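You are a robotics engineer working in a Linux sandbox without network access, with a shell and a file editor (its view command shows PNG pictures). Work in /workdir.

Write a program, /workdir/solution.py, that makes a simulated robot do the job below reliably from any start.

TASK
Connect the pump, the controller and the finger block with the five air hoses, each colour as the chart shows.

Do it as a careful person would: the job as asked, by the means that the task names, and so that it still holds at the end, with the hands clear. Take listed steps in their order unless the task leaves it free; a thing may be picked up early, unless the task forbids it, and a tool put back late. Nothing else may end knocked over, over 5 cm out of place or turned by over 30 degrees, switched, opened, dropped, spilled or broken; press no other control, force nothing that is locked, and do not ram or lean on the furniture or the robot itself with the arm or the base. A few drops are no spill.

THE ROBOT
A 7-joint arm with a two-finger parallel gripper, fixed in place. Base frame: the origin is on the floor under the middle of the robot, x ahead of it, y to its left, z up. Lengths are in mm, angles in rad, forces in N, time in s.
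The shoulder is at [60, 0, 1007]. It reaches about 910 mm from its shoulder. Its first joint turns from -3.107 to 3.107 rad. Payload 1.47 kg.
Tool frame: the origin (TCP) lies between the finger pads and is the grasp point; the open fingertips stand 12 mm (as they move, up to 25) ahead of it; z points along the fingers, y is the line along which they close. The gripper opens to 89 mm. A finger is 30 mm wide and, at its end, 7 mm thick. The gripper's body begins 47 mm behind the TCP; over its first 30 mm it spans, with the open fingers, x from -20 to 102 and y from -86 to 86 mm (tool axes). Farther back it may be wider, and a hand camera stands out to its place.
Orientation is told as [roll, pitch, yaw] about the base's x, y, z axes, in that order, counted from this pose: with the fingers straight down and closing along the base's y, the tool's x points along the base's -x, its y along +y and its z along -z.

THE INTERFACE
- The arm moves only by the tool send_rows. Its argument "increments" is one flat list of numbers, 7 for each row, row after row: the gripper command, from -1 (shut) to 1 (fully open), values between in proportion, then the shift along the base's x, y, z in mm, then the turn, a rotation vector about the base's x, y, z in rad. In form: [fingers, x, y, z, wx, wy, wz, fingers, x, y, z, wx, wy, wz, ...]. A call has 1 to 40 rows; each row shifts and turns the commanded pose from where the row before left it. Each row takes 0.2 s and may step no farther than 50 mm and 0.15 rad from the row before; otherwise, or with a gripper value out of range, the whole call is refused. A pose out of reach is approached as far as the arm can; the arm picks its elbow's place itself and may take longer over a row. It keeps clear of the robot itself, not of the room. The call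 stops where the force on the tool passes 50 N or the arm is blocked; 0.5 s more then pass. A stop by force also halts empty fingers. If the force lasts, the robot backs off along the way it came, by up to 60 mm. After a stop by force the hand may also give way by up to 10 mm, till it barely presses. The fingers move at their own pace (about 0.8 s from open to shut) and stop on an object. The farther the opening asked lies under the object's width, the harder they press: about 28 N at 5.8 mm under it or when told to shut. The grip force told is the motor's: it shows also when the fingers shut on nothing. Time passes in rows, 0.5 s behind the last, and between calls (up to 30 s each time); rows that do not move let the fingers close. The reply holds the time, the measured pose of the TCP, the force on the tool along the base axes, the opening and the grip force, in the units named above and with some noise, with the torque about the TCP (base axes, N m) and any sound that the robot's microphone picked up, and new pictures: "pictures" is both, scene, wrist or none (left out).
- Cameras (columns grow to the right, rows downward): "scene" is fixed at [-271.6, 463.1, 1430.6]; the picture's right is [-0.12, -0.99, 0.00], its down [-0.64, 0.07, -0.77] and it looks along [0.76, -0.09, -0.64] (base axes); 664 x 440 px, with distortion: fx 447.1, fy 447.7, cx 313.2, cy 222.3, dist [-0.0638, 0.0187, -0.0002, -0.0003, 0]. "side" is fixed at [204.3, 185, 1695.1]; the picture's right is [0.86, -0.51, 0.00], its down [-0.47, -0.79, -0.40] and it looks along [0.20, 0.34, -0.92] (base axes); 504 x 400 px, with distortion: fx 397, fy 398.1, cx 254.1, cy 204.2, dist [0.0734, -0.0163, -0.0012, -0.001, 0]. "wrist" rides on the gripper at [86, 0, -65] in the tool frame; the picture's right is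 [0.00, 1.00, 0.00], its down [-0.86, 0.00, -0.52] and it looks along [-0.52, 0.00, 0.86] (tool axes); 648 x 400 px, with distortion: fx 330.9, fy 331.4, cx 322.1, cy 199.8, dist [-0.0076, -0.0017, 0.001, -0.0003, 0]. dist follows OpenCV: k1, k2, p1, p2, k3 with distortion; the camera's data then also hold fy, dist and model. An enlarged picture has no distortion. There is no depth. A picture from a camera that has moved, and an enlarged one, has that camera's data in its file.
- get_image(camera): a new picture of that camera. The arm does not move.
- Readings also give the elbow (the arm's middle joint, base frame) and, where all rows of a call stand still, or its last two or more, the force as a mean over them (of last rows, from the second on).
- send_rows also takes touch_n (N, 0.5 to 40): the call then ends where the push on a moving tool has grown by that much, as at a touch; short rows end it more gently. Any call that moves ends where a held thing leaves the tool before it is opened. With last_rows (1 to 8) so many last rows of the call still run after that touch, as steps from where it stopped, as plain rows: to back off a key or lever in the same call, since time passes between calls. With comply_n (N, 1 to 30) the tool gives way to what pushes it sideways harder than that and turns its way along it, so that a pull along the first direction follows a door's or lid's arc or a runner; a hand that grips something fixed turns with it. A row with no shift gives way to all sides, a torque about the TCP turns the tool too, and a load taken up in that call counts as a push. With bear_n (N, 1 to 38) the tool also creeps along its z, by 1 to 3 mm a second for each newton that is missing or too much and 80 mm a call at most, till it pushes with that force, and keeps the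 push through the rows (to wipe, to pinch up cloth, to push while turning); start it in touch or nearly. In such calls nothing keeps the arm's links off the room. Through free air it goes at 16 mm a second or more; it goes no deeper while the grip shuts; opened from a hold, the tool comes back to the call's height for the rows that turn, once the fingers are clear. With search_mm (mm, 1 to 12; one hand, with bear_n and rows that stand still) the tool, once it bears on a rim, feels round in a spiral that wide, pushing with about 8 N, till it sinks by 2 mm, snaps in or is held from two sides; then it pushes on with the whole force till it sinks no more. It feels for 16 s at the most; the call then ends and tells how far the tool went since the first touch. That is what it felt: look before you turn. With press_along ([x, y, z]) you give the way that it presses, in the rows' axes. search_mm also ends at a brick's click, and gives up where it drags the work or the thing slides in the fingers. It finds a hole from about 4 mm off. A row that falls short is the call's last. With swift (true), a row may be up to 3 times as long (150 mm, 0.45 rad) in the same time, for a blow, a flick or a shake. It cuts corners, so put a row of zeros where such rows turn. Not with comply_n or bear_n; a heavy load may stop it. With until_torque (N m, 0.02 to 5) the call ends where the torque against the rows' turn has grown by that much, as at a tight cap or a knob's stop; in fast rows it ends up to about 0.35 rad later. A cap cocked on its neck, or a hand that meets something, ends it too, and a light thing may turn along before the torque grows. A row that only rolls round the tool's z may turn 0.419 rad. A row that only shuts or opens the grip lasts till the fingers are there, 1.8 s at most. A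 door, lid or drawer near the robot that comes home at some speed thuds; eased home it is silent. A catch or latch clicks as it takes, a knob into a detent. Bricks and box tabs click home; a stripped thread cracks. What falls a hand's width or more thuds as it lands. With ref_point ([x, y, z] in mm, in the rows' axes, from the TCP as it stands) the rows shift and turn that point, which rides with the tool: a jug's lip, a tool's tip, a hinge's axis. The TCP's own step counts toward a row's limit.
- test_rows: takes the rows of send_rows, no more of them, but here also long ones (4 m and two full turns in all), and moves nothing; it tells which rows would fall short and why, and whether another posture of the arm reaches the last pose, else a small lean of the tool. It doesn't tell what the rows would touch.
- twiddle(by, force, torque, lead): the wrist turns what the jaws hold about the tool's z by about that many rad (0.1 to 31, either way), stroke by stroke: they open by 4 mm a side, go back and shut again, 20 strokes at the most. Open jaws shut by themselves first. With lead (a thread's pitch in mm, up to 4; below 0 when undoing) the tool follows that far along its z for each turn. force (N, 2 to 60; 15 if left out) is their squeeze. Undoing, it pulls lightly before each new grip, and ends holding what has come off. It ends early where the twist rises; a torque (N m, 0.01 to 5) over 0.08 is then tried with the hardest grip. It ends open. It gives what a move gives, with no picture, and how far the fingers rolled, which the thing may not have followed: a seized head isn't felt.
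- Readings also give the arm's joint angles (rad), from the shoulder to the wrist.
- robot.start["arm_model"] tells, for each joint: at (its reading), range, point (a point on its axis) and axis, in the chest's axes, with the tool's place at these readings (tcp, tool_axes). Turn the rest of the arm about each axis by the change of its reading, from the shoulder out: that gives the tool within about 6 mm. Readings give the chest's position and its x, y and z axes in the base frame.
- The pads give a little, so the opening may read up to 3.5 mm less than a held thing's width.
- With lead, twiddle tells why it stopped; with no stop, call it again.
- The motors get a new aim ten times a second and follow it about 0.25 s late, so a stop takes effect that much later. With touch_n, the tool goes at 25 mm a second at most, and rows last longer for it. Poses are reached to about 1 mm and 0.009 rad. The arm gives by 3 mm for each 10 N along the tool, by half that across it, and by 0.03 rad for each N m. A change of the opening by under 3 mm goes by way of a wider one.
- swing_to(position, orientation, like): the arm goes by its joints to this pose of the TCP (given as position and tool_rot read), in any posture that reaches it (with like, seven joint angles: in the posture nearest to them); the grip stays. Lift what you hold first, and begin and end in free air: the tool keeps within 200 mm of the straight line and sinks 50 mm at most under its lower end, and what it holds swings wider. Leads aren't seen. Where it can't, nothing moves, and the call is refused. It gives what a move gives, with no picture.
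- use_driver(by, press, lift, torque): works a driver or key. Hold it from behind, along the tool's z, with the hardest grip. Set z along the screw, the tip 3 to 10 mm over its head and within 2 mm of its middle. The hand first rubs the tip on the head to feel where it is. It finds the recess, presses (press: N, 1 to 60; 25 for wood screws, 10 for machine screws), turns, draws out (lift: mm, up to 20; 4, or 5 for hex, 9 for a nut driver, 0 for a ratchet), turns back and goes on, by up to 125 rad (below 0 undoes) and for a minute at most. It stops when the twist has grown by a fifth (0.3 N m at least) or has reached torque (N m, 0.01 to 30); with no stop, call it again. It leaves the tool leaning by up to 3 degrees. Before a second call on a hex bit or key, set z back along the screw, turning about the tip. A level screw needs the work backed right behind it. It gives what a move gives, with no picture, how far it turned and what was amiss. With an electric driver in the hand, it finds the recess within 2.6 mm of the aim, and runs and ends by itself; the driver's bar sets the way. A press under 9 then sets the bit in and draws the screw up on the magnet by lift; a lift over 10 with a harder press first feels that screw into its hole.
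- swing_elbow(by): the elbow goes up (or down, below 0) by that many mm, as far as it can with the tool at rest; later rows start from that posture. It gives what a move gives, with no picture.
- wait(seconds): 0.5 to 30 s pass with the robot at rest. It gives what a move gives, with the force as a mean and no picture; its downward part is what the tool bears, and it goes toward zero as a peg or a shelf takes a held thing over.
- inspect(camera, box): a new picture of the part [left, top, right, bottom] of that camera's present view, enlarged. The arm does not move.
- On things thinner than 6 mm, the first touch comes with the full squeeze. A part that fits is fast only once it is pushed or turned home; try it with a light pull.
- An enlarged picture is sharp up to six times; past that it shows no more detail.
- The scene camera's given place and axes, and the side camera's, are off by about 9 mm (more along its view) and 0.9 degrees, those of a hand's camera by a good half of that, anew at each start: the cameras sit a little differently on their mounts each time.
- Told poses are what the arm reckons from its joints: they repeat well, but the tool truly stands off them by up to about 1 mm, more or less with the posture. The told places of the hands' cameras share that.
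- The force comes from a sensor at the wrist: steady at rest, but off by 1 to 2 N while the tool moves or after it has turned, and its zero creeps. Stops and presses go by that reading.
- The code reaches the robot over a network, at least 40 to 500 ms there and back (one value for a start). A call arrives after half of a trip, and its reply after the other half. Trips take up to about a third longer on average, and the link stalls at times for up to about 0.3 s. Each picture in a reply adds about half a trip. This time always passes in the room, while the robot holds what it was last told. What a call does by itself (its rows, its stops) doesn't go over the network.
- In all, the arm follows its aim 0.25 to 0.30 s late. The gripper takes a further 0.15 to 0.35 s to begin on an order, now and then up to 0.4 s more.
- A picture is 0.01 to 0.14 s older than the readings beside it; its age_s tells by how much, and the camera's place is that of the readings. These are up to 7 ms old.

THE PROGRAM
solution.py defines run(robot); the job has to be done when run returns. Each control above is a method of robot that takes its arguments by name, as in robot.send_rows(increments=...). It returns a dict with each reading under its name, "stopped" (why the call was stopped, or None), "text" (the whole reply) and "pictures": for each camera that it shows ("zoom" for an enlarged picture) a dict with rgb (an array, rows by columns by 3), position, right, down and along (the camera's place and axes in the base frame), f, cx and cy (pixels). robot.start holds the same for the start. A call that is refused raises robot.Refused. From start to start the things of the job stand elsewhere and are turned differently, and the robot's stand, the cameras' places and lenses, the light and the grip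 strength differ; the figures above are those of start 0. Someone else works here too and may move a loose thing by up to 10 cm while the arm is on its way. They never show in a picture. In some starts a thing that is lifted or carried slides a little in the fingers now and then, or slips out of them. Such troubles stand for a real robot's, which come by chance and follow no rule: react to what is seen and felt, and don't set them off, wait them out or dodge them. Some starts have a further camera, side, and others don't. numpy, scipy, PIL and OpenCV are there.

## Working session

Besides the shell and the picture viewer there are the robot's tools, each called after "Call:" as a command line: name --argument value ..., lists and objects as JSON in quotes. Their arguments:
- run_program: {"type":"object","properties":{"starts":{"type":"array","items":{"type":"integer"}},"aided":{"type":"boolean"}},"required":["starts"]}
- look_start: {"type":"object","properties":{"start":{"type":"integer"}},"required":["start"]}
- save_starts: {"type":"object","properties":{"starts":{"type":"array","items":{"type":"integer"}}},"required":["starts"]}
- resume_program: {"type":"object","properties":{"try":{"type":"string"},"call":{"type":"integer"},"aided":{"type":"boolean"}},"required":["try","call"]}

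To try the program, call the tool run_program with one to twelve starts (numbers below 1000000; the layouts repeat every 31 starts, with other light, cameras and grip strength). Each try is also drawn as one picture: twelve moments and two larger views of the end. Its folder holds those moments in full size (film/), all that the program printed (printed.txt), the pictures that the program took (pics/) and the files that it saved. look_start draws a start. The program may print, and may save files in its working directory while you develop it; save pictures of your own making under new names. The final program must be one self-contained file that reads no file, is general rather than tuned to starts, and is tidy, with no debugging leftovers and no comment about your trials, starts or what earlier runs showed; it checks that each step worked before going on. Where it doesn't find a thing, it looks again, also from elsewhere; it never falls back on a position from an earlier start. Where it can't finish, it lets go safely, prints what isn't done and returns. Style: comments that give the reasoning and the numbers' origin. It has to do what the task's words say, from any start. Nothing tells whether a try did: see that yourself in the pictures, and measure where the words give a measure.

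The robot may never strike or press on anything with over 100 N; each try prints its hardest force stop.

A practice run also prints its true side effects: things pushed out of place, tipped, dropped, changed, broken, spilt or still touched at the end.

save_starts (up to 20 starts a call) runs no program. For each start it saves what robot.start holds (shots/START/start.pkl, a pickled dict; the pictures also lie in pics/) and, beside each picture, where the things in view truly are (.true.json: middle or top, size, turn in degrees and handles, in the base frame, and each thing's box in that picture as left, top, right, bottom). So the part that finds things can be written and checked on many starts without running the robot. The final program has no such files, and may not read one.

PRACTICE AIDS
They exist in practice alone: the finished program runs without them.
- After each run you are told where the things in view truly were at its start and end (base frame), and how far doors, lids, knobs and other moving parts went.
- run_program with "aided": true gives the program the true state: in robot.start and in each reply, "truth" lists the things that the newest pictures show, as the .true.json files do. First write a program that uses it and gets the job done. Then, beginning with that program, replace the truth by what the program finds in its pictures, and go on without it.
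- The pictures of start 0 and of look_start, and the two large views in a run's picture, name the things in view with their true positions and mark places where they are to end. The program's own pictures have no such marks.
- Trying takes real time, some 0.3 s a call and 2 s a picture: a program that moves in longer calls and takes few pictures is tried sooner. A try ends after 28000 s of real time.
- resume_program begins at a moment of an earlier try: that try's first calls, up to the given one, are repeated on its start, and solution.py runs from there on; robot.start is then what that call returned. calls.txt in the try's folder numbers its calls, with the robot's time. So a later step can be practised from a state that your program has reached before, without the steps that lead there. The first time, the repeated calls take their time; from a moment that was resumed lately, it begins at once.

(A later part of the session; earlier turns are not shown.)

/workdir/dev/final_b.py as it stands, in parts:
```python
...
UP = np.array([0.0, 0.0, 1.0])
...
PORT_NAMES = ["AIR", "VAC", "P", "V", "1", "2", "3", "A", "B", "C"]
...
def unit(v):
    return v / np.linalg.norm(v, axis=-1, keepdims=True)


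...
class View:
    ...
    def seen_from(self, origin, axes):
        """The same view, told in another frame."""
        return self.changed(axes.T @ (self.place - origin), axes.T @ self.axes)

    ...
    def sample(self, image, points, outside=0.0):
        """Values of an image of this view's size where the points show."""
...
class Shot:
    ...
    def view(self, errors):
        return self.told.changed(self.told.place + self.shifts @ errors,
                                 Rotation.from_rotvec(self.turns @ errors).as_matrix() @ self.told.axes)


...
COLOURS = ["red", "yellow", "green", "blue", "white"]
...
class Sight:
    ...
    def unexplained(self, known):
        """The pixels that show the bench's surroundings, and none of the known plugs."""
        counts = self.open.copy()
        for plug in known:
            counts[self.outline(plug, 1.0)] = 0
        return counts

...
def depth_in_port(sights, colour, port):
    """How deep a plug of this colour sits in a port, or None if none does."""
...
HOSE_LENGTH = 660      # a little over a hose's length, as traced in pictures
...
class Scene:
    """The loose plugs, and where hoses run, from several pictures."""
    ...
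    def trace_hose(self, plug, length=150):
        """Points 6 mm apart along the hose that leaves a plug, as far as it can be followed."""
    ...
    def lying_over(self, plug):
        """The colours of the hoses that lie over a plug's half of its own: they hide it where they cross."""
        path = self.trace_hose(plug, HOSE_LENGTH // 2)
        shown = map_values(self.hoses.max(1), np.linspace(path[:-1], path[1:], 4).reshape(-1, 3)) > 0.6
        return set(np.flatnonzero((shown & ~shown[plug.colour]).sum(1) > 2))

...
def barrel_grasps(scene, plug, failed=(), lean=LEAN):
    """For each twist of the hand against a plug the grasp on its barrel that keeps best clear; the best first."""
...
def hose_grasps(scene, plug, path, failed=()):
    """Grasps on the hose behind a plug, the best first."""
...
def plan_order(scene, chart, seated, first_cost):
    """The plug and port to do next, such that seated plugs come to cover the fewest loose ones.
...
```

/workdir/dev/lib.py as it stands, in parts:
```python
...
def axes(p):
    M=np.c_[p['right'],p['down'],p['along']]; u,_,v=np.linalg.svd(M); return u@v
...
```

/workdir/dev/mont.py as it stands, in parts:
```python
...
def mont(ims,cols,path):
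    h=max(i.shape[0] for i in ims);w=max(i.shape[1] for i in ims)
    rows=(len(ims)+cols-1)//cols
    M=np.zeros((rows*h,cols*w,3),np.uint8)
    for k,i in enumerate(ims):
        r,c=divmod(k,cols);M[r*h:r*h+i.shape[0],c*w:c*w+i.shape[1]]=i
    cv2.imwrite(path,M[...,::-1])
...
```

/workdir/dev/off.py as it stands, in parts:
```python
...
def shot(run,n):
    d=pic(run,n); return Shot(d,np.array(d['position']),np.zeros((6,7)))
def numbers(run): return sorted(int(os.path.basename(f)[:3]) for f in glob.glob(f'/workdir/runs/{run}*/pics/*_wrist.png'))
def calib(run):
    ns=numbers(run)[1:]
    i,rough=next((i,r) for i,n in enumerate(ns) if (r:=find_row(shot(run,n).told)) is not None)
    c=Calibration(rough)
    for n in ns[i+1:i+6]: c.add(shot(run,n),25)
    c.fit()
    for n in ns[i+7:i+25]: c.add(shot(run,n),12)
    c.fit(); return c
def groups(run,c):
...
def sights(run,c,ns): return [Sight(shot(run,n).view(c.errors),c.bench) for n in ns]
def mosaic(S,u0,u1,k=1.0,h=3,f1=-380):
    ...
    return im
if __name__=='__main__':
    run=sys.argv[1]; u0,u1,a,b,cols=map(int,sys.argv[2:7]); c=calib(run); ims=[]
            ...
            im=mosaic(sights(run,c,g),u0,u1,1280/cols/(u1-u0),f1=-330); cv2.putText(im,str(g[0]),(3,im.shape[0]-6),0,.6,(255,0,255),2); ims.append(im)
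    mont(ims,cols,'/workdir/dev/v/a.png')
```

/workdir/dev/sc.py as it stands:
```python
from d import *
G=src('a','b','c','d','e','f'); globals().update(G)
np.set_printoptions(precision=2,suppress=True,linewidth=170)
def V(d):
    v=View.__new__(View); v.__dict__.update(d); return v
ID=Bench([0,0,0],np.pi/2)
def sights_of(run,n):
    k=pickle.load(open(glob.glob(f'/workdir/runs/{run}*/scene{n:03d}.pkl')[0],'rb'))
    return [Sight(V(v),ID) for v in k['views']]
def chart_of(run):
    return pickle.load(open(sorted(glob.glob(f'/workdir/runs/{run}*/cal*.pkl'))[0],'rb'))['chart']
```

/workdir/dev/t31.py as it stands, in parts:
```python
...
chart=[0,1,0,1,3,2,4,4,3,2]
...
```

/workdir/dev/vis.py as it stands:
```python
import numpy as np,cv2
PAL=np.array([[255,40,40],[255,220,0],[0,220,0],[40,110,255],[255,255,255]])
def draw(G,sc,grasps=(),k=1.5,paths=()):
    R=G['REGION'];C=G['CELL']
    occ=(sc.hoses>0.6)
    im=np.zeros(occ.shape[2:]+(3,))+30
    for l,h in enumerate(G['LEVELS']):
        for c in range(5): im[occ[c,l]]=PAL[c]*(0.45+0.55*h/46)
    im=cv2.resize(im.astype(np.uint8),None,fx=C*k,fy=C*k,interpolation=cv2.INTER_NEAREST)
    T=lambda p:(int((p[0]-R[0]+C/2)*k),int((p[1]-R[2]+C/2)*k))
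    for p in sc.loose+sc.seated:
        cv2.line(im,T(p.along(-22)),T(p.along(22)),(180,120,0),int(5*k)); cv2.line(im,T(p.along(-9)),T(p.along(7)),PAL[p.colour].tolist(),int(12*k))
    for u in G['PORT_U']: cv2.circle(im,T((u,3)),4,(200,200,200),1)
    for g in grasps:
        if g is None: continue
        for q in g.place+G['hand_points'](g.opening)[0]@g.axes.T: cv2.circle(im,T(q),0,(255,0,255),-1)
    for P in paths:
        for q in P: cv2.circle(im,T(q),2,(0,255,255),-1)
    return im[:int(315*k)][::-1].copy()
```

```bash
cd /workdir/dev; cat src/y_dev.py; ls ../runs/038_start212/pics | sed -n 1,6p; ls ../runs/038_start212/pics | grep png | sed -n 150,260p | tr '\n' ' ' | sed 's/_wrist.png//g'
```

```text
import sys, os, pickle, time
sys.path.insert(0, '/workdir/dev')
import vis
np.set_printoptions(suppress=True, linewidth=200, legacy='1.25') if int(np.__version__[0]) > 1 else np.set_printoptions(suppress=True, linewidth=200)
_n = [0]; _calls = [0, 0.0]; _t0 = time.time(); _scenes = []
def log(*a):
    with open('log.txt', 'a') as f: print('[%d %.0f %.0f]' % (_calls[0], _calls[1], time.time() - _t0), *a, file=f)
def _plain(v):
    if isinstance(v, (View, Bench, Plug, Grasp)): return dict(v.__dict__)
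    return v
def keep(name, **k):
    _n[0] += 1
    if name == 'draw' or name == 'scene' and k['missing']:
        sc = k['scene']
        _scenes.append(vis.draw(globals(), sc, k.get('grasps', ()), 0.85, k.get('paths', ())))
        cv2.putText(_scenes[-1], str(_calls[0]), (3, 20), 0, .6, (255, 0, 255), 1)
        from mont import mont
        mont(_scenes, 3, 'scenes.png')
    if name == 'draw': return
    if name == 'scene': k = dict(views=[s.view.__dict__ for s in k['scene'].sights], call=_calls[0], errors=k['errors'])
    pickle.dump({a: _plain(v) for a, v in k.items()}, open('%s%03d.pkl' % (name, _calls[0]), 'wb'))
class _Cap(Exception): pass
class _Robot:
    def __init__(s, r): s._r = r; s.start = r.start; s.Refused = r.Refused
    def __getattr__(s, name):
        def call(**k):
            _calls[0] += 1
            if os.path.exists('/workdir/dev/stop') or time.time() - _t0 > float(open('/workdir/dev/cap.txt').read()): raise _Cap()
            r = getattr(s._r, name)(**k)
            _calls[1] = r.get('time', _calls[1])
            if name == 'swing_to': log('swing', np.round(k['like'], 2))
            with open('replies.txt', 'a') as f:
                print(_calls[0], name, len(k.get('increments', [])) // 7, {a: v for a, v in k.items() if a != 'increments'}, [r.get(a) for a in ('time', 'position', 'tool_rot', 'force', 'width', 'joint angles', 'heard', 'stopped')], file=f)
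            if r.get('stopped') and 'as much as was asked' not in r['stopped']: log('STOP', r['stopped'])
            [log('TEXT', l[:200]) for l in r.get('text', '').split('\n') if 'short' in l or 'reach' in l]
            if r.get('heard') and r['heard'] != 'snap': log('HEARD', r['heard'])
            return r
        return call
_run = run
def run(robot):
    if robot.start.get('time', 0) > 1 and not open('/workdir/dev/resume.txt').read().strip():
        def stop(s, again=0): raise _Cap()
        Job.survey = stop
    elif robot.start.get('time', 0) > 1:
        import glob
        src = open('/workdir/dev/resume.txt').read().strip()
        c = pickle.load(open(sorted(glob.glob('/workdir/' + src + '/cal*.pkl'))[0], 'rb'))
        init = Job.__init__
        def init2(self, r):
            init(self, r); self.bench = Bench(c['bench']['origin'], c['bench']['heading']); self.calibration = Calibration(self.bench); self.calibration.seen = c['seen']; self.sights([]); self.arm.free_height = self.bench.origin[2] + 200; self.chart = c['chart']; self.clicked = set(eval(open('/workdir/dev/clicked.txt').read()))
        Job.__init__ = init2; Job.find_bench = Job.find_chart = lambda s: None
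        if os.path.exists('/workdir/dev/hook.py'): exec(open('/workdir/dev/hook.py').read(), globals())
    try: _run(_Robot(robot))
    except _Cap: print('dev cap')
    log('end')
000_scene.json
000_scene.png
000_side.json
000_side.png
000_wrist.json
000_wrist.png
386 387 388 389 392 393 394 395 396 397 398 402 403 404 405 406 407 408 418 419 420 421 422 424 425 428 429 430 431 432 433 434 437 438 439 440 441 442 443 447 448 449 450 451 452 453 456 457 458 459 460 461 462 465 466 467 468 469 470 471 476 477 478 479 480 481 482 485 486 487 488 489 490 491 494 495 496 498 499 500 501 504 505 506 507 508 509 510 513 514 515 516 517 518 519 523 524 525 526 527 528 529 532 533 534 535 536 537 538 541 542 
```

```bash
cd /workdir/dev; cat > t70.py <<'E'
from off import *
import vis
run=sys.argv[1]; a,b=int(sys.argv[2]),int(sys.argv[3]); c=calib(run); chart=[0,1,0,1,3,2,4,4,3,2]; failed=[]; ims=[]
ns=numbers(run)
for g in groups(run,c):
    if a<=g[0]<=b:
        S=sights(run,c,g); ports={p:x for p in range(10) if (x:=depth_in_port(S,chart[p],p)) is not None}
        sc=Scene(S,chart,ports)
        nxt=[n for n in ns if n>g[-1]][0]; v=shot(run,nxt).view(c.errors).seen_from(c.bench.origin,c.bench.axes)
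        # tool place from the camera
        Rc=np.array([[0,1,0],[-0.86,0,-0.52],[-0.52,0,0.86]]).T; Rc=Rotation.from_matrix(Rc).as_matrix()
        Rt=v.axes@Rc.T; tcp=v.place-Rt@np.array([86,0,-65.])
        out=[]
        for p in sc.loose:
            gs=barrel_grasps(sc,p); path=sc.trace_hose(p,220); hg=hose_grasps(sc,p,path[:26],failed)
            out.append('%s %.0f,%.0f,%.0f %.0f°: %s; path %d to %s; hose grasps %s'%(COLOURS[p.colour],*p.middle,np.degrees(p.heading),'%.2f'%gs[0].cost if gs else 'none',len(path),path[-1].round(),[(x.target.round().tolist(),round(x.cost,2)) for x in hg[:5]]))
        print(g[0],'next pic',nxt,'tcp',tcp.round(),'yaw %.0f'%np.degrees(np.arctan2(-Rt[0,0]*-1,-Rt[1,0])),' | '.join(out),flush=True)
E
python3 t70.py 038_start212 190 470
```

```text
197 next pic 201 tcp [391. -39. 106.] yaw -15 red 128,-35,8 43°: 1.36; path 37 to [ 231. -237.    2.]; hose grasps [([155.0, -65.0, 6.0], np.float64(0.1)), ([159.0, -69.0, 10.0], np.float64(0.12)), ([163.0, -74.0, 10.0], np.float64(0.15)), ([166.0, -79.0, 10.0], np.float64(0.34)), ([188.0, -151.0, 19.0], np.float64(0.48))] | red 198,-21,10 -9°: 1.90; path 37 to [ 236. -239.    2.]; hose grasps [([189.0, -72.0, 19.0], np.float64(0.44)), ([188.0, -150.0, 19.0], np.float64(0.46)), ([188.0, -156.0, 19.0], np.float64(0.48)), ([188.0, -144.0, 19.0], np.float64(0.5)), ([189.0, -162.0, 14.0], np.float64(0.51))] | white 396,-27,8 -15°: 0.10; path 37 to [ 335. -253.    2.]; hose grasps [([372.0, -118.0, 6.0], np.float64(0.33)), ([371.0, -124.0, 6.0], np.float64(0.34)), ([369.0, -130.0, 2.0], np.float64(0.36)), ([368.0, -135.0, 2.0], np.float64(0.39)), ([366.0, -141.0, 2.0], np.float64(0.41))] | white 352,-21,7 -15°: 0.10; path 37 to [ 301. -251.    2.]; hose grasps [([341.0, -60.0, 6.0], np.float64(0.11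)), ([321.0, -123.0, 2.0], np.float64(0.52)), ([323.0, -117.0, 2.0], np.float64(0.7)), ([319.0, -128.0, 2.0], np.float64(0.77)), ([339.0, -66.0, 6.0], np.float64(0.92))] | yellow 100,-4,6 77°: none; path 37 to [ 262. -129.   25.]; hose grasps [([248.0, -57.0, 2.0], np.float64(2.83)), ([245.0, -52.0, 2.0], np.float64(3.35))]
217 next pic 222 tcp [351. -23. 105.] yaw 2 red 128,-36,7 41°: 1.17; path 37 to [ 222. -243.    2.]; hose grasps [([154.0, -67.0, 6.0], np.float64(0.1)), ([158.0, -72.0, 10.0], np.float64(0.12)), ([162.0, -76.0, 10.0], np.float64(0.15)), ([165.0, -81.0, 10.0], np.float64(0.27)), ([185.0, -154.0, 14.0], np.float64(0.48))] | red 196,-21,10 -8°: 1.59; path 37 to [ 223. -245.    2.]; hose grasps [([188.0, -72.0, 19.0], np.float64(0.17)), ([189.0, -66.0, 14.0], np.float64(0.36)), ([185.0, -150.0, 14.0], np.float64(0.46)), ([187.0, -78.0, 19.0], np.float64(0.47)), ([184.0, -156.0, 14.0], np.float64(0.48))] | white 353,-9,6 -15°: 0.62; path 37 to [ 323. -240.    2.]; hose grasps [([342.0, -48.0, 6.0], np.float64(0.1)), ([341.0, -54.0, 6.0], np.float64(0.12)), ([322.0, -117.0, 2.0], np.float64(0.39)), ([320.0, -123.0, 2.0], np.float64(0.41)), ([339.0, -60.0, 6.0], np.float64(0.42))] | yellow 100,-4,6 77°: none; path 37 to [ 254. -134.   25.]; hose grasps [([246.0, -60.0, 2.0], np.float64(2.61)), ([243.0, -55.0, 2.0], np.float64(3.05))]
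231 next pic 237 tcp [347. -38. 104.] yaw -3 red 128,-37,7 41°: 0.20; path 37 to [ 220. -245.    2.]; hose grasps [([154.0, -67.0, 10.0], np.float64(0.13)), ([158.0, -72.0, 10.0], np.float64(0.14)), ([162.0, -77.0, 10.0], np.float64(0.15)), ([165.0, -82.0, 10.0], np.float64(0.28)), ([183.0, -149.0, 19.0], np.float64(0.46))] | red 196,-21,10 -8°: 1.64; path 37 to [ 221. -245.    2.]; hose grasps [([188.0, -67.0, 14.0], np.float64(0.12)), ([189.0, -61.0, 14.0], np.float64(0.14)), ([188.0, -73.0, 19.0], np.float64(0.16)), ([184.0, -150.0, 19.0], np.float64(0.46)), ([187.0, -78.0, 19.0], np.float64(0.46))] | yellow 100,-4,6 77°: none; path 37 to [ 252. -135.   25.]; hose grasps [([246.0, -60.0, 2.0], np.float64(3.12)), ([243.0, -55.0, 2.0], np.float64(3.61))]
248 next pic 256 tcp [130. -50. 104.] yaw 11 red 129,-36,7 40°: 1.03; path 37 to [ 219. -246.    2.]; hose grasps [([154.0, -68.0, 6.0], np.float64(0.1)), ([157.0, -73.0, 10.0], np.float64(0.12)), ([161.0, -78.0, 10.0], np.float64(0.15)), ([164.0, -83.0, 10.0], np.float64(0.21)), ([183.0, -150.0, 14.0], np.float64(0.46))] | red 195,-21,10 -7°: 2.34; path 37 to [ 219. -247.    2.]; hose grasps [([188.0, -66.0, 14.0], np.float64(0.12)), ([187.0, -72.0, 19.0], np.float64(0.16)), ([189.0, -60.0, 14.0], np.float64(0.31)), ([186.0, -78.0, 19.0], np.float64(0.37)), ([183.0, -150.0, 14.0], np.float64(0.46))] | yellow 100,-4,6 78°: none; path 37 to [ 252. -135.   25.]; hose grasps [([245.0, -61.0, 2.0], np.float64(3.93)), ([242.0, -56.0, 2.0], np.float64(4.16))]
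271 next pic 282 tcp [336. -43. 105.] yaw -15 red 179,-43,11 -35°: 0.65; path 37 to [  44. -223.    6.]; hose grasps [([155.0, -75.0, 14.0], np.float64(0.1)), ([151.0, -79.0, 19.0], np.float64(0.12)), ([148.0, -84.0, 19.0], np.float64(0.15)), ([116.0, -120.0, 32.0], np.float64(0.34)), ([111.0, -124.0, 32.0], np.float64(0.36))] | yellow 100,-5,6 78°: none; path 37 to [ 251. -137.   25.]; hose grasps [([241.0, -59.0, 6.0], np.float64(2.51)), ([245.0, -64.0, 6.0], np.float64(3.65)), ([238.0, -54.0, 6.0], np.float64(3.65))]
293 next pic 299 tcp [308. -55. 104.] yaw -5 red 177,-64,9 -55°: 0.16; path 37 to [  26. -228.    6.]; hose grasps [([145.0, -88.0, 14.0], np.float64(0.1)), ([140.0, -91.0, 14.0], np.float64(0.12)), ([135.0, -95.0, 19.0], np.float64(0.16)), ([97.0, -123.0, 25.0], np.float64(0.36)), ([92.0, -127.0, 25.0], np.float64(0.36))] | white 311,-43,8 -5°: 0.13; path 37 to [ 384. -260.    2.]; hose grasps [([319.0, -130.0, 2.0], np.float64(0.29)), ([320.0, -136.0, 2.0], np.float64(0.32)), ([321.0, -142.0, 2.0], np.float64(0.34)), ([322.0, -148.0, 2.0], np.float64(0.36)), ([323.0, -154.0, 2.0], np.float64(0.39))] | yellow 100,-4,6 76°: none; path 37 to [ 240. -153.   14.]; hose grasps [([227.0, -63.0, 6.0], np.float64(3.12)), ([230.0, -68.0, 6.0], np.float64(3.83)), ([233.0, -73.0, 6.0], np.float64(4.14)), ([236.0, -79.0, 6.0], np.float64(4.29))]
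315 next pic 319 tcp [167. -69. 104.] yaw -54 red 178,-64,10 -53°: 0.10; path 37 to [  25. -228.    2.]; hose grasps [([145.0, -87.0, 14.0], np.float64(0.1)), ([140.0, -90.0, 14.0], np.float64(0.12)), ([136.0, -94.0, 19.0], np.float64(0.15)), ([97.0, -123.0, 25.0], np.float64(0.34)), ([93.0, -127.0, 25.0], np.float64(0.36))] | yellow 100,-4,6 76°: none; path 37 to [ 239. -152.   14.]; hose grasps [([227.0, -62.0, 2.0], np.float64(3.33)), ([230.0, -67.0, 6.0], np.float64(3.38)), ([233.0, -73.0, 6.0], np.float64(3.81)), ([235.0, -78.0, 6.0], np.float64(3.82))]
335 next pic 341 tcp [225. -65. 104.] yaw 37 yellow 99,-4,6 76°: none; path 37 to [ 242. -153.   19.]; hose grasps [([227.0, -63.0, 6.0], np.float64(2.68)), ([230.0, -67.0, 6.0], np.float64(3.19)), ([235.0, -78.0, 6.0], np.float64(3.58)), ([233.0, -73.0, 6.0], np.float64(3.6))]
344 next pic 350 tcp [229. -70. 105.] yaw 32 yellow 100,-4,6 75°: none; path 37 to [ 239. -153.   14.]; hose grasps [([227.0, -64.0, 6.0], np.float64(2.91)), ([233.0, -73.0, 6.0], np.float64(3.38)), ([230.0, -68.0, 6.0], np.float64(3.41)), ([236.0, -79.0, 6.0], np.float64(4.43))]
354 next pic 359 tcp [224. -67. 105.] yaw 38 yellow 99,-4,6 75°: none; path 37 to [ 242. -153.   19.]; hose grasps [([227.0, -63.0, 6.0], np.float64(2.7)), ([230.0, -67.0, 6.0], np.float64(3.12)), ([233.0, -73.0, 6.0], np.float64(3.71)), ([236.0, -78.0, 6.0], np.float64(3.93))]
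363 next pic 369 tcp [228. -72. 105.] yaw 34 yellow 100,-4,6 76°: none; path 37 to [ 240. -153.   14.]; hose grasps [([227.0, -63.0, 6.0], np.float64(2.98)), ([231.0, -67.0, 6.0], np.float64(3.36)), ([236.0, -78.0, 6.0], np.float64(3.88)), ([234.0, -72.0, 6.0], np.float64(3.94))]
372 next pic 378 tcp [224. -67. 105.] yaw 32 yellow 100,-4,6 75°: none; path 37 to [ 240. -154.   19.]; hose grasps [([227.0, -63.0, 6.0], np.float64(2.41)), ([230.0, -68.0, 6.0], np.float64(3.15)), ([233.0, -73.0, 6.0], np.float64(3.45)), ([236.0, -79.0, 6.0], np.float64(4.25))]
384 next pic 389 tcp [239. -79. 104.] yaw 23 yellow 99,-4,6 75°: none; path 37 to [ 242. -152.   14.]; hose grasps [([227.0, -62.0, 2.0], np.float64(3.38)), ([236.0, -78.0, 2.0], np.float64(3.85)), ([233.0, -72.0, 2.0], np.float64(3.91)), ([230.0, -67.0, 2.0], np.float64(4.13))]
392 next pic 398 tcp [235. -79. 105.] yaw 23 yellow 99,-4,6 76°: none; path 37 to [ 244. -152.   14.]; hose grasps [([227.0, -61.0, 2.0], np.float64(3.29)), ([237.0, -76.0, 2.0], np.float64(3.33)), ([234.0, -71.0, 2.0], np.float64(3.5)), ([231.0, -66.0, 2.0], np.float64(3.63))]
402 next pic 408 tcp [238. -72. 104.] yaw 33 yellow 100,-4,6 75°: none; path 37 to [ 244. -152.   14.]; hose grasps [([228.0, -62.0, 2.0], np.float64(3.46)), ([237.0, -77.0, 6.0], np.float64(3.5)), ([234.0, -72.0, 2.0], np.float64(3.54)), ([231.0, -67.0, 2.0], np.float64(3.68))]
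418 next pic 425 tcp [242. -76. 105.] yaw 26 yellow 101,-5,6 76°: none; path 37 to [ 243. -149.   14.]; hose grasps [([233.0, -65.0, 2.0], np.float64(4.79)), ([230.0, -60.0, 2.0], np.float64(5.0)), ([239.0, -75.0, 2.0], np.float64(5.09)), ([236.0, -70.0, 2.0], np.float64(5.19))]
428 next pic 434 tcp [239. -70. 104.] yaw 29 yellow 101,-4,6 76°: none; path 37 to [ 243. -149.   14.]; hose grasps [([233.0, -65.0, 6.0], np.float64(3.91)), ([239.0, -75.0, 6.0], np.float64(4.01)), ([236.0, -70.0, 6.0], np.float64(4.06)), ([229.0, -60.0, 6.0], np.float64(4.29))]
437 next pic 443 tcp [233. -67. 105.] yaw 33 yellow 102,-5,6 76°: none; path 37 to [ 243. -149.   14.]; hose grasps [([234.0, -65.0, 2.0], np.float64(3.83)), ([237.0, -70.0, 6.0], np.float64(3.99)), ([230.0, -60.0, 2.0], np.float64(4.09)), ([240.0, -75.0, 6.0], np.float64(4.15))]
448 next pic 453 tcp [237. -72. 105.] yaw 35 yellow 100,-4,6 76°: none; path 37 to [ 247. -149.   14.]; hose grasps [([237.0, -69.0, 6.0], np.float64(3.04)), ([240.0, -74.0, 6.0], np.float64(3.88)), ([234.0, -64.0, 6.0], np.float64(4.25)), ([230.0, -60.0, 2.0], np.float64(4.98))]
456 next pic 462 tcp [233. -68. 105.] yaw 32 yellow 101,-4,6 76°: none; path 37 to [ 245. -149.   14.]; hose grasps [([239.0, -75.0, 6.0], np.float64(3.6)), ([236.0, -70.0, 6.0], np.float64(3.78)), ([233.0, -65.0, 6.0], np.float64(4.19)), ([229.0, -60.0, 2.0], np.float64(4.21))]
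465 next pic 471 tcp [230. -61. 104.] yaw 39 yellow 101,-4,6 76°: none; path 37 to [ 243. -149.   14.]; hose grasps [([230.0, -61.0, 2.0], np.float64(3.95)), ([233.0, -65.0, 2.0], np.float64(4.45)), ([239.0, -76.0, 6.0], np.float64(4.63)), ([236.0, -70.0, 6.0], np.float64(4.67))]
```

```bash
cd /workdir/dev; cat > t71.py <<'E'
from off import *
run=sys.argv[1]; c=calib(run); chart=[0,1,0,1,3,2,4,4,3,2]; ims=[]
for g in groups(run,c):
    if str(g[0]) in sys.argv[2:]:
        S=sights(run,c,g); ports={p:x for p in range(10) if (x:=depth_in_port(S,chart[p],p)) is not None}
        sc=Scene(S,chart,ports); out=[]; costs=[]
        for p in sc.loose:
            gs=barrel_grasps(sc,p); costs.append(min(gs[0].cost,5) if gs else 5)
            out.append('%s %.0f,%.0f,%.0f %.0f°: %.2f over %s'%(COLOURS[p.colour],*p.middle,np.degrees(p.heading),costs[-1],[COLOURS[k] for k in sc.lying_over(p)]))
        p,port=plan_order(sc,chart,set(ports),costs)
        print(g[0],'\n  '+'\n  '.join(out),'\n  ->',COLOURS[p.colour],p.middle.round(),PORT_NAMES[port],flush=True)
        im=mosaic(S,-100,420,640/520,f1=-330); cv2.putText(im,str(g[0]),(3,im.shape[0]-6),0,.6,(255,0,255),2); ims.append(im)
mont(ims,2,'/workdir/dev/v/a.png')
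E
python3 t71.py 038_start212 92 109 128 147 168 197
```

```text
92 
  red 160,-116,7 -34°: 0.73 over []
  red 122,-112,7 -5°: 0.47 over []
  green 181,-89,7 -5°: 0.68 over ['yellow']
  white 396,-26,7 -15°: 0.10 over ['green', 'blue']
  white 352,-22,7 -15°: 0.10 over ['green', 'blue']
  yellow 107,-41,6 22°: 0.10 over ['green']
  yellow 51,-69,6 27°: 0.11 over [] 
  -> green [181. -89.   7.] C
109 
  red 162,-126,8 -32°: 1.37 over []
  red 121,-113,7 -4°: 0.65 over []
  green 180,-89,7 -3°: 0.66 over ['yellow']
  white 351,-22,7 -15°: 0.10 over ['green', 'blue']
  white 395,-26,7 -14°: 0.10 over ['green', 'blue']
  yellow 50,-69,6 27°: 0.10 over []
  yellow 106,-42,6 22°: 0.10 over [] 
  -> green [180. -89.   7.] C
128 
  red 155,-120,8 -39°: 0.91 over []
  red 121,-114,7 -7°: 1.00 over []
  green 76,-159,9 45°: 0.63 over ['yellow']
  white 396,-27,7 -15°: 0.10 over ['blue']
  white 351,-21,7 -15°: 0.10 over ['blue']
  yellow 106,-41,6 22°: 0.11 over []
  yellow 50,-69,6 28°: 0.10 over ['red', 'green'] 
  -> yellow [ 50. -69.   6.] VAC
147 
  red 155,-119,8 -39°: 0.92 over ['green']
  red 121,-114,7 -6°: 0.49 over ['green']
  green -49,-167,7 63°: 0.10 over []
  white 396,-26,7 -15°: 0.10 over ['blue']
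  white 351,-21,7 -14°: 0.10 over ['blue']
  yellow 50,-69,6 28°: 0.10 over ['red', 'green']
  yellow 106,-42,6 21°: 0.10 over [] 
  -> green [ -49. -167.    7.] C
168 
  red 155,-105,8 -42°: 0.58 over ['green']
  red 117,-87,7 -10°: 0.41 over ['green']
  green -46,-159,9 71°: 0.10 over []
  white 395,-26,7 -15°: 0.10 over ['blue']
  white 351,-21,7 -15°: 0.11 over ['blue']
  yellow 105,-24,6 23°: 0.10 over ['green'] 
  -> green [ -46. -159.    9.] C
197 
  red 128,-35,8 43°: 1.36 over []
  red 198,-21,10 -9°: 1.90 over []
  white 396,-27,8 -15°: 0.10 over ['green', 'blue']
  white 352,-21,7 -15°: 0.10 over ['green', 'blue']
  yellow 100,-4,6 77°: 5.00 over ['red', 'green', 'blue'] 
  -> white [396. -27.   8.] A
```

View /workdir/dev/v/a.png

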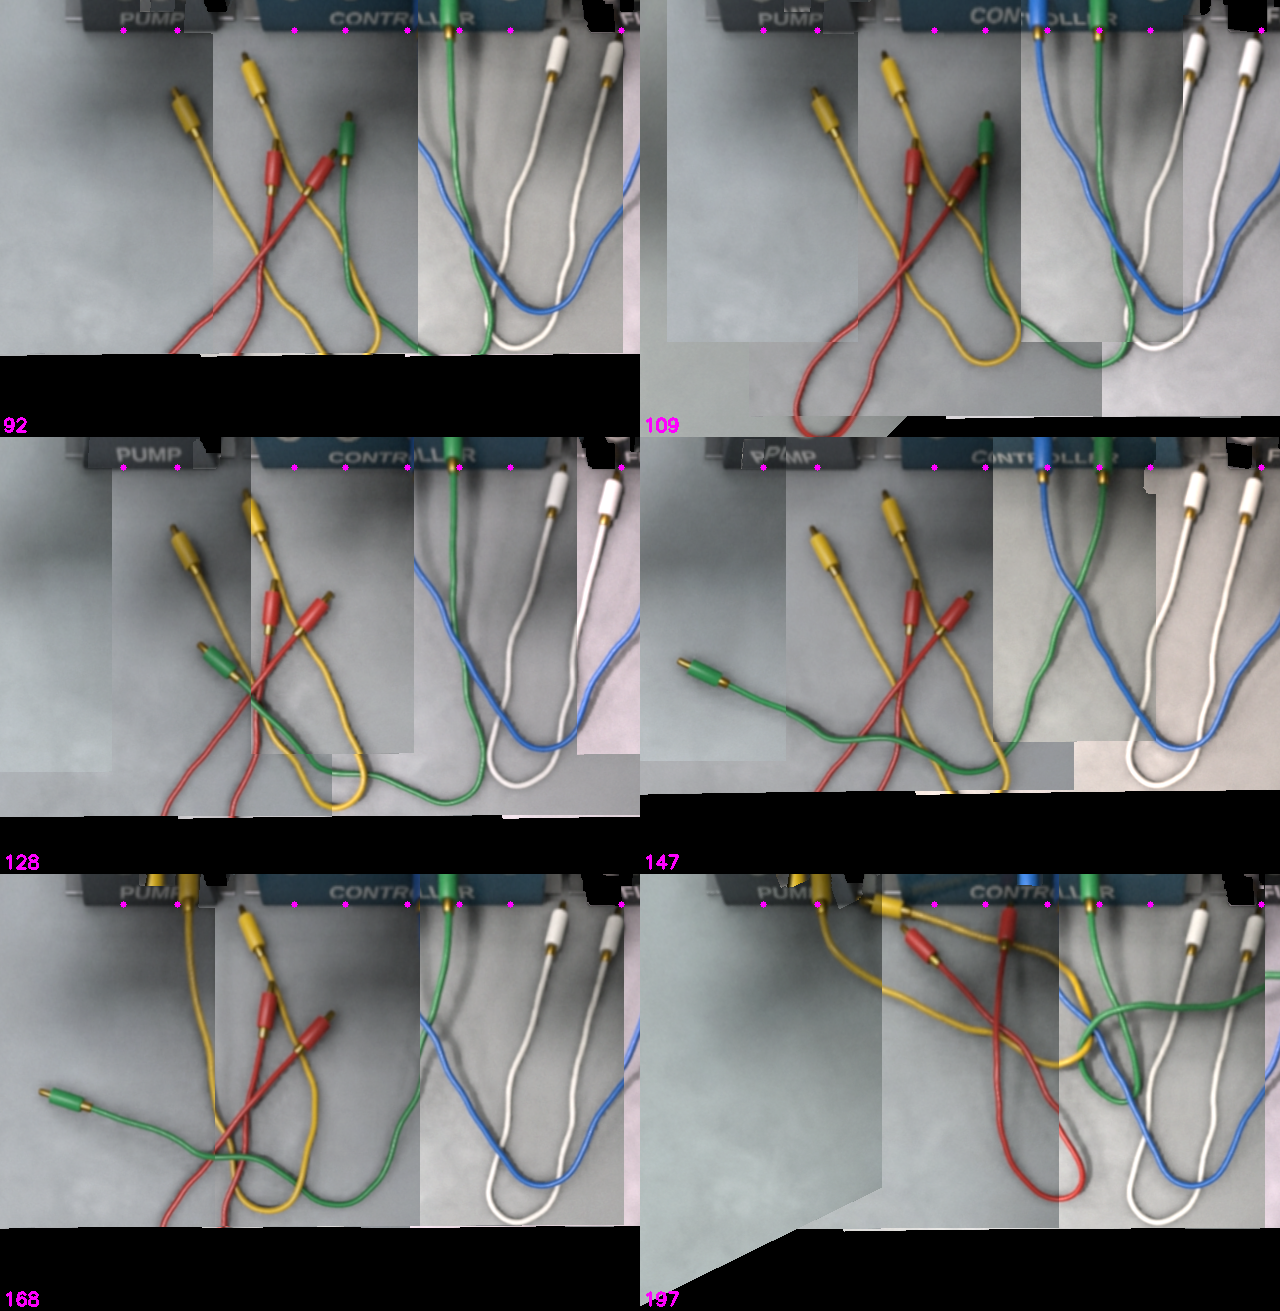

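```bash
cd /workdir/dev; cat > t72.py <<'E'
from off import *
def over_new(sc,plug,detail=False):
    path=sc.trace_hose(plug,HOSE_LENGTH//2)
    if len(path)<3: return set(),[]
    points=np.linspace(path[:-1],path[1:],6,endpoint=False,axis=1).reshape(-1,3)
    across=np.repeat(unit(np.cross(path[1:]-path[:-1],UP)),6,axis=0)
    band=points+np.multiply.outer([-3,-1.5,0,1.5,3],across)
    votes=[];where=[]
    for s in sc.sights:
        col=s.view.sample(s.colours*s.unexplained(sc.seated+sc.loose)[...,None],band)
        own=col[...,plug.colour].max(0)>0.4
        near=np.convolve(own,np.r_[np.ones(14),np.zeros(15)],'same')*np.convolve(own,np.r_[np.zeros(15),np.ones(14)],'same')>0
        hid=(col[2]>0.6)&(~own&near)[:,None]
        votes.append(hid.sum(0)); where+=[(COLOURS[k],int(hid[:,k].sum()),points[hid[:,k]].mean(0)[:2].round()) for k in range(5) if hid[:,k].any()]
    return set(np.flatnonzero(np.max(votes,0)>=2)),where
if __name__=='__main__':
    run=sys.argv[1]; c=calib(run); chart=[0,1,0,1,3,2,4,4,3,2]; ims=[]
    for g in groups(run,c):
        if str(g[0]) in sys.argv[2:]:
            S=sights(run,c,g); ports={p:x for p in range(10) if (x:=depth_in_port(S,chart[p],p)) is not None}
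            sc=Scene(S,chart,ports); print(g[0])
            for p in sc.loose:
                n,w=over_new(sc,p)
                print('  %s %.0f,%.0f old %s new %s'%(COLOURS[p.colour],*p.middle[:2],[COLOURS[k] for k in sc.lying_over(p)],[COLOURS[k] for k in n]),' '.join('%s:%d@%d,%d'%(a[0],b,*x) for a,b,x in w),'end',sc.trace_hose(p,330)[-1].round())
E
python3 t72.py 038_start212 10 92 109 128 147 168
```

```text
10
  red 164,-120 old [] new []  end [  38. -263.    2.]
  red 122,-113 old [] new []  end [  38. -263.    2.]
  green 212,-110 old [] new ['yellow'] y:7@183,-233 end [ 184. -261.    2.]
  green 235,-97 old [] new []  end [ 236. -262.    2.]
  blue 443,-80 old [] new []  end [ 439. -258.    2.]
  blue 489,-80 old [] new []  end [ 494. -263.    2.]
  white 394,-33 old [] new []  end [ 347. -188.    2.]
  white 348,-33 old [] new []  end [ 346. -263.    2.]
  yellow 109,-44 old ['green'] new ['green'] g:5@182,-222 g:4@184,-227 r:1@151,-141 g:2@184,-230 end [ 191. -260.    6.]
  yellow 51,-66 old [] new ['red'] r:11@105,-182 r:9@107,-188 r:11@108,-193 end [ 141. -259.    2.]
92
  red 160,-116 old [] new []  end [  38. -261.    2.]
  red 122,-112 old [] new []  end [  40. -262.    2.]
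  green 181,-89 old ['yellow'] new ['yellow'] y:9@199,-228 y:8@203,-230 y:11@207,-233 end [ 285. -183.   10.]
  white 396,-26 old ['green', 'blue'] new ['green', 'blue'] b:13@327,-216 g:16@297,-230 b:11@324,-211 g:15@298,-228 b:12@323,-207 end [ 311. -174.    2.]
  white 352,-22 old ['green', 'blue'] new ['green', 'blue'] b:6@352,-223 g:13@297,-233 b:12@327,-212 g:15@298,-228 b:13@326,-209 end [ 362. -182.    2.]
  yellow 107,-41 old ['green'] new ['red', 'green'] g:6@178,-178 g:2@181,-183 r:2@149,-138 g:7@184,-187 end [ 201. -260.    6.]
  yellow 51,-69 old [] new ['red'] r:12@111,-182 r:11@112,-186 r:11@114,-190 end [ 183. -182.    2.]
109
  red 162,-126 old [] new []  end [  79. -457.    2.]
  red 121,-113 old [] new []  end [  80. -458.    2.]
  green 180,-89 old ['yellow'] new ['yellow', 'blue'] y:1@182,-183 y:11@206,-230 y:18@196,-215 y:15@196,-219 b:2@285,-186 end [ 284. -181.   10.]
  white 351,-22 old ['green', 'blue'] new ['green', 'blue'] g:6@301,-245 b:6@351,-225 g:15@298,-229 b:11@325,-211 g:11@297,-233 b:12@327,-213 b:11@329,-216 end [ 361. -180.    2.]
  white 395,-26 old ['green', 'blue'] new ['green', 'blue'] g:14@299,-228 b:10@328,-210 g:14@297,-229 b:11@325,-211 g:12@296,-230 b:12@326,-213 b:11@328,-216 end [ 311. -176.    2.]
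  yellow 50,-69 old [] new ['red', 'green'] r:11@116,-198 g:12@185,-193 r:10@114,-194 r:11@113,-190 r:13@112,-187 r:13@110,-182 end [ 182. -181.    2.]
  yellow 106,-42 old [] new ['red', 'green'] r:2@157,-149 g:7@185,-192 g:6@183,-186 g:4@181,-183 g:4@179,-180 g:7@176,-175 end [ 121. -208.    2.]
128
  red 155,-120 old [] new ['green'] g:2@107,-181 g:2@105,-183 g:4@102,-187 g:5@101,-189 end [  33. -280.    2.]
  red 121,-114 old [] new ['green'] g:3@106,-182 g:2@105,-184 g:3@103,-187 g:4@101,-188 end [  31. -283.    2.]
  green 76,-159 old ['yellow'] new ['yellow'] y:5@200,-250 y:6@195,-249 end [ 278. -165.   10.]
  white 396,-27 old ['blue'] new ['blue'] b:7@308,-190 b:11@322,-206 b:10@323,-209 b:13@326,-213 b:14@328,-213 end [ 313. -175.    2.]
  white 351,-21 old ['blue'] new ['blue'] b:9@308,-191 b:12@325,-209 b:11@327,-211 b:11@326,-213 b:13@330,-215 end [ 361. -181.    2.]
  yellow 106,-41 old [] new []  end [ 118. -213.    2.]
  yellow 50,-69 old ['red', 'green'] new ['red', 'green'] r:6@111,-195 g:3@106,-180 r:2@110,-194 g:2@108,-187 r:13@107,-182 g:6@111,-196 r:9@106,-180 g:5@113,-201 end [ 172. -185.    6.]
147
  red 155,-119 old ['green'] new ['green'] g:5@75,-220 g:4@75,-220 end [  46. -260.    2.]
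  red 121,-114 old ['green'] new ['green'] g:5@77,-220 g:3@76,-220 end [  45. -263.    2.]
  green -49,-167 old [] new ['yellow'] y:6@193,-235 y:6@191,-238 end [ 231. -158.   14.]
  white 396,-26 old ['blue'] new ['blue'] b:14@326,-209 b:6@305,-198 b:12@329,-212 end [ 311. -177.    2.]
  white 351,-21 old ['blue'] new ['blue'] b:14@327,-209 b:6@306,-200 b:13@328,-212 end [ 362. -182.    2.]
  yellow 50,-69 old ['red', 'green'] new ['red', 'green'] r:16@111,-190 g:8@128,-227 r:10@110,-184 g:6@133,-233 r:11@109,-181 r:12@107,-175 g:6@135,-236 end [ 170. -180.    2.]
  yellow 106,-42 old [] new []  end [ 191. -265.    2.]
168
  red 155,-105 old ['green'] new ['green'] g:3@71,-205 g:2@71,-205 g:1@71,-205 end [  32. -257.    2.]
  red 117,-87 old ['green'] new ['green'] g:3@70,-204 g:2@69,-205 g:2@69,-205 end [  32. -259.    2.]
  green -46,-159 old [] new ['yellow'] y:6@146,-231 y:5@143,-228 y:7@139,-224 end [ 235. -159.   14.]
  white 395,-26 old ['blue'] new ['blue'] b:11@327,-210 b:12@325,-210 b:12@328,-213 end [ 312. -175.    2.]
  white 351,-21 old ['blue'] new ['blue'] b:12@326,-209 b:12@329,-212 b:13@331,-214 end [ 362. -182.    2.]
  yellow 105,-24 old ['green'] new ['red', 'green'] r:9@89,-212 g:3@88,-205 r:10@87,-206 g:2@88,-204 r:14@87,-204 g:3@88,-204 end [  73. -165.   10.]
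```

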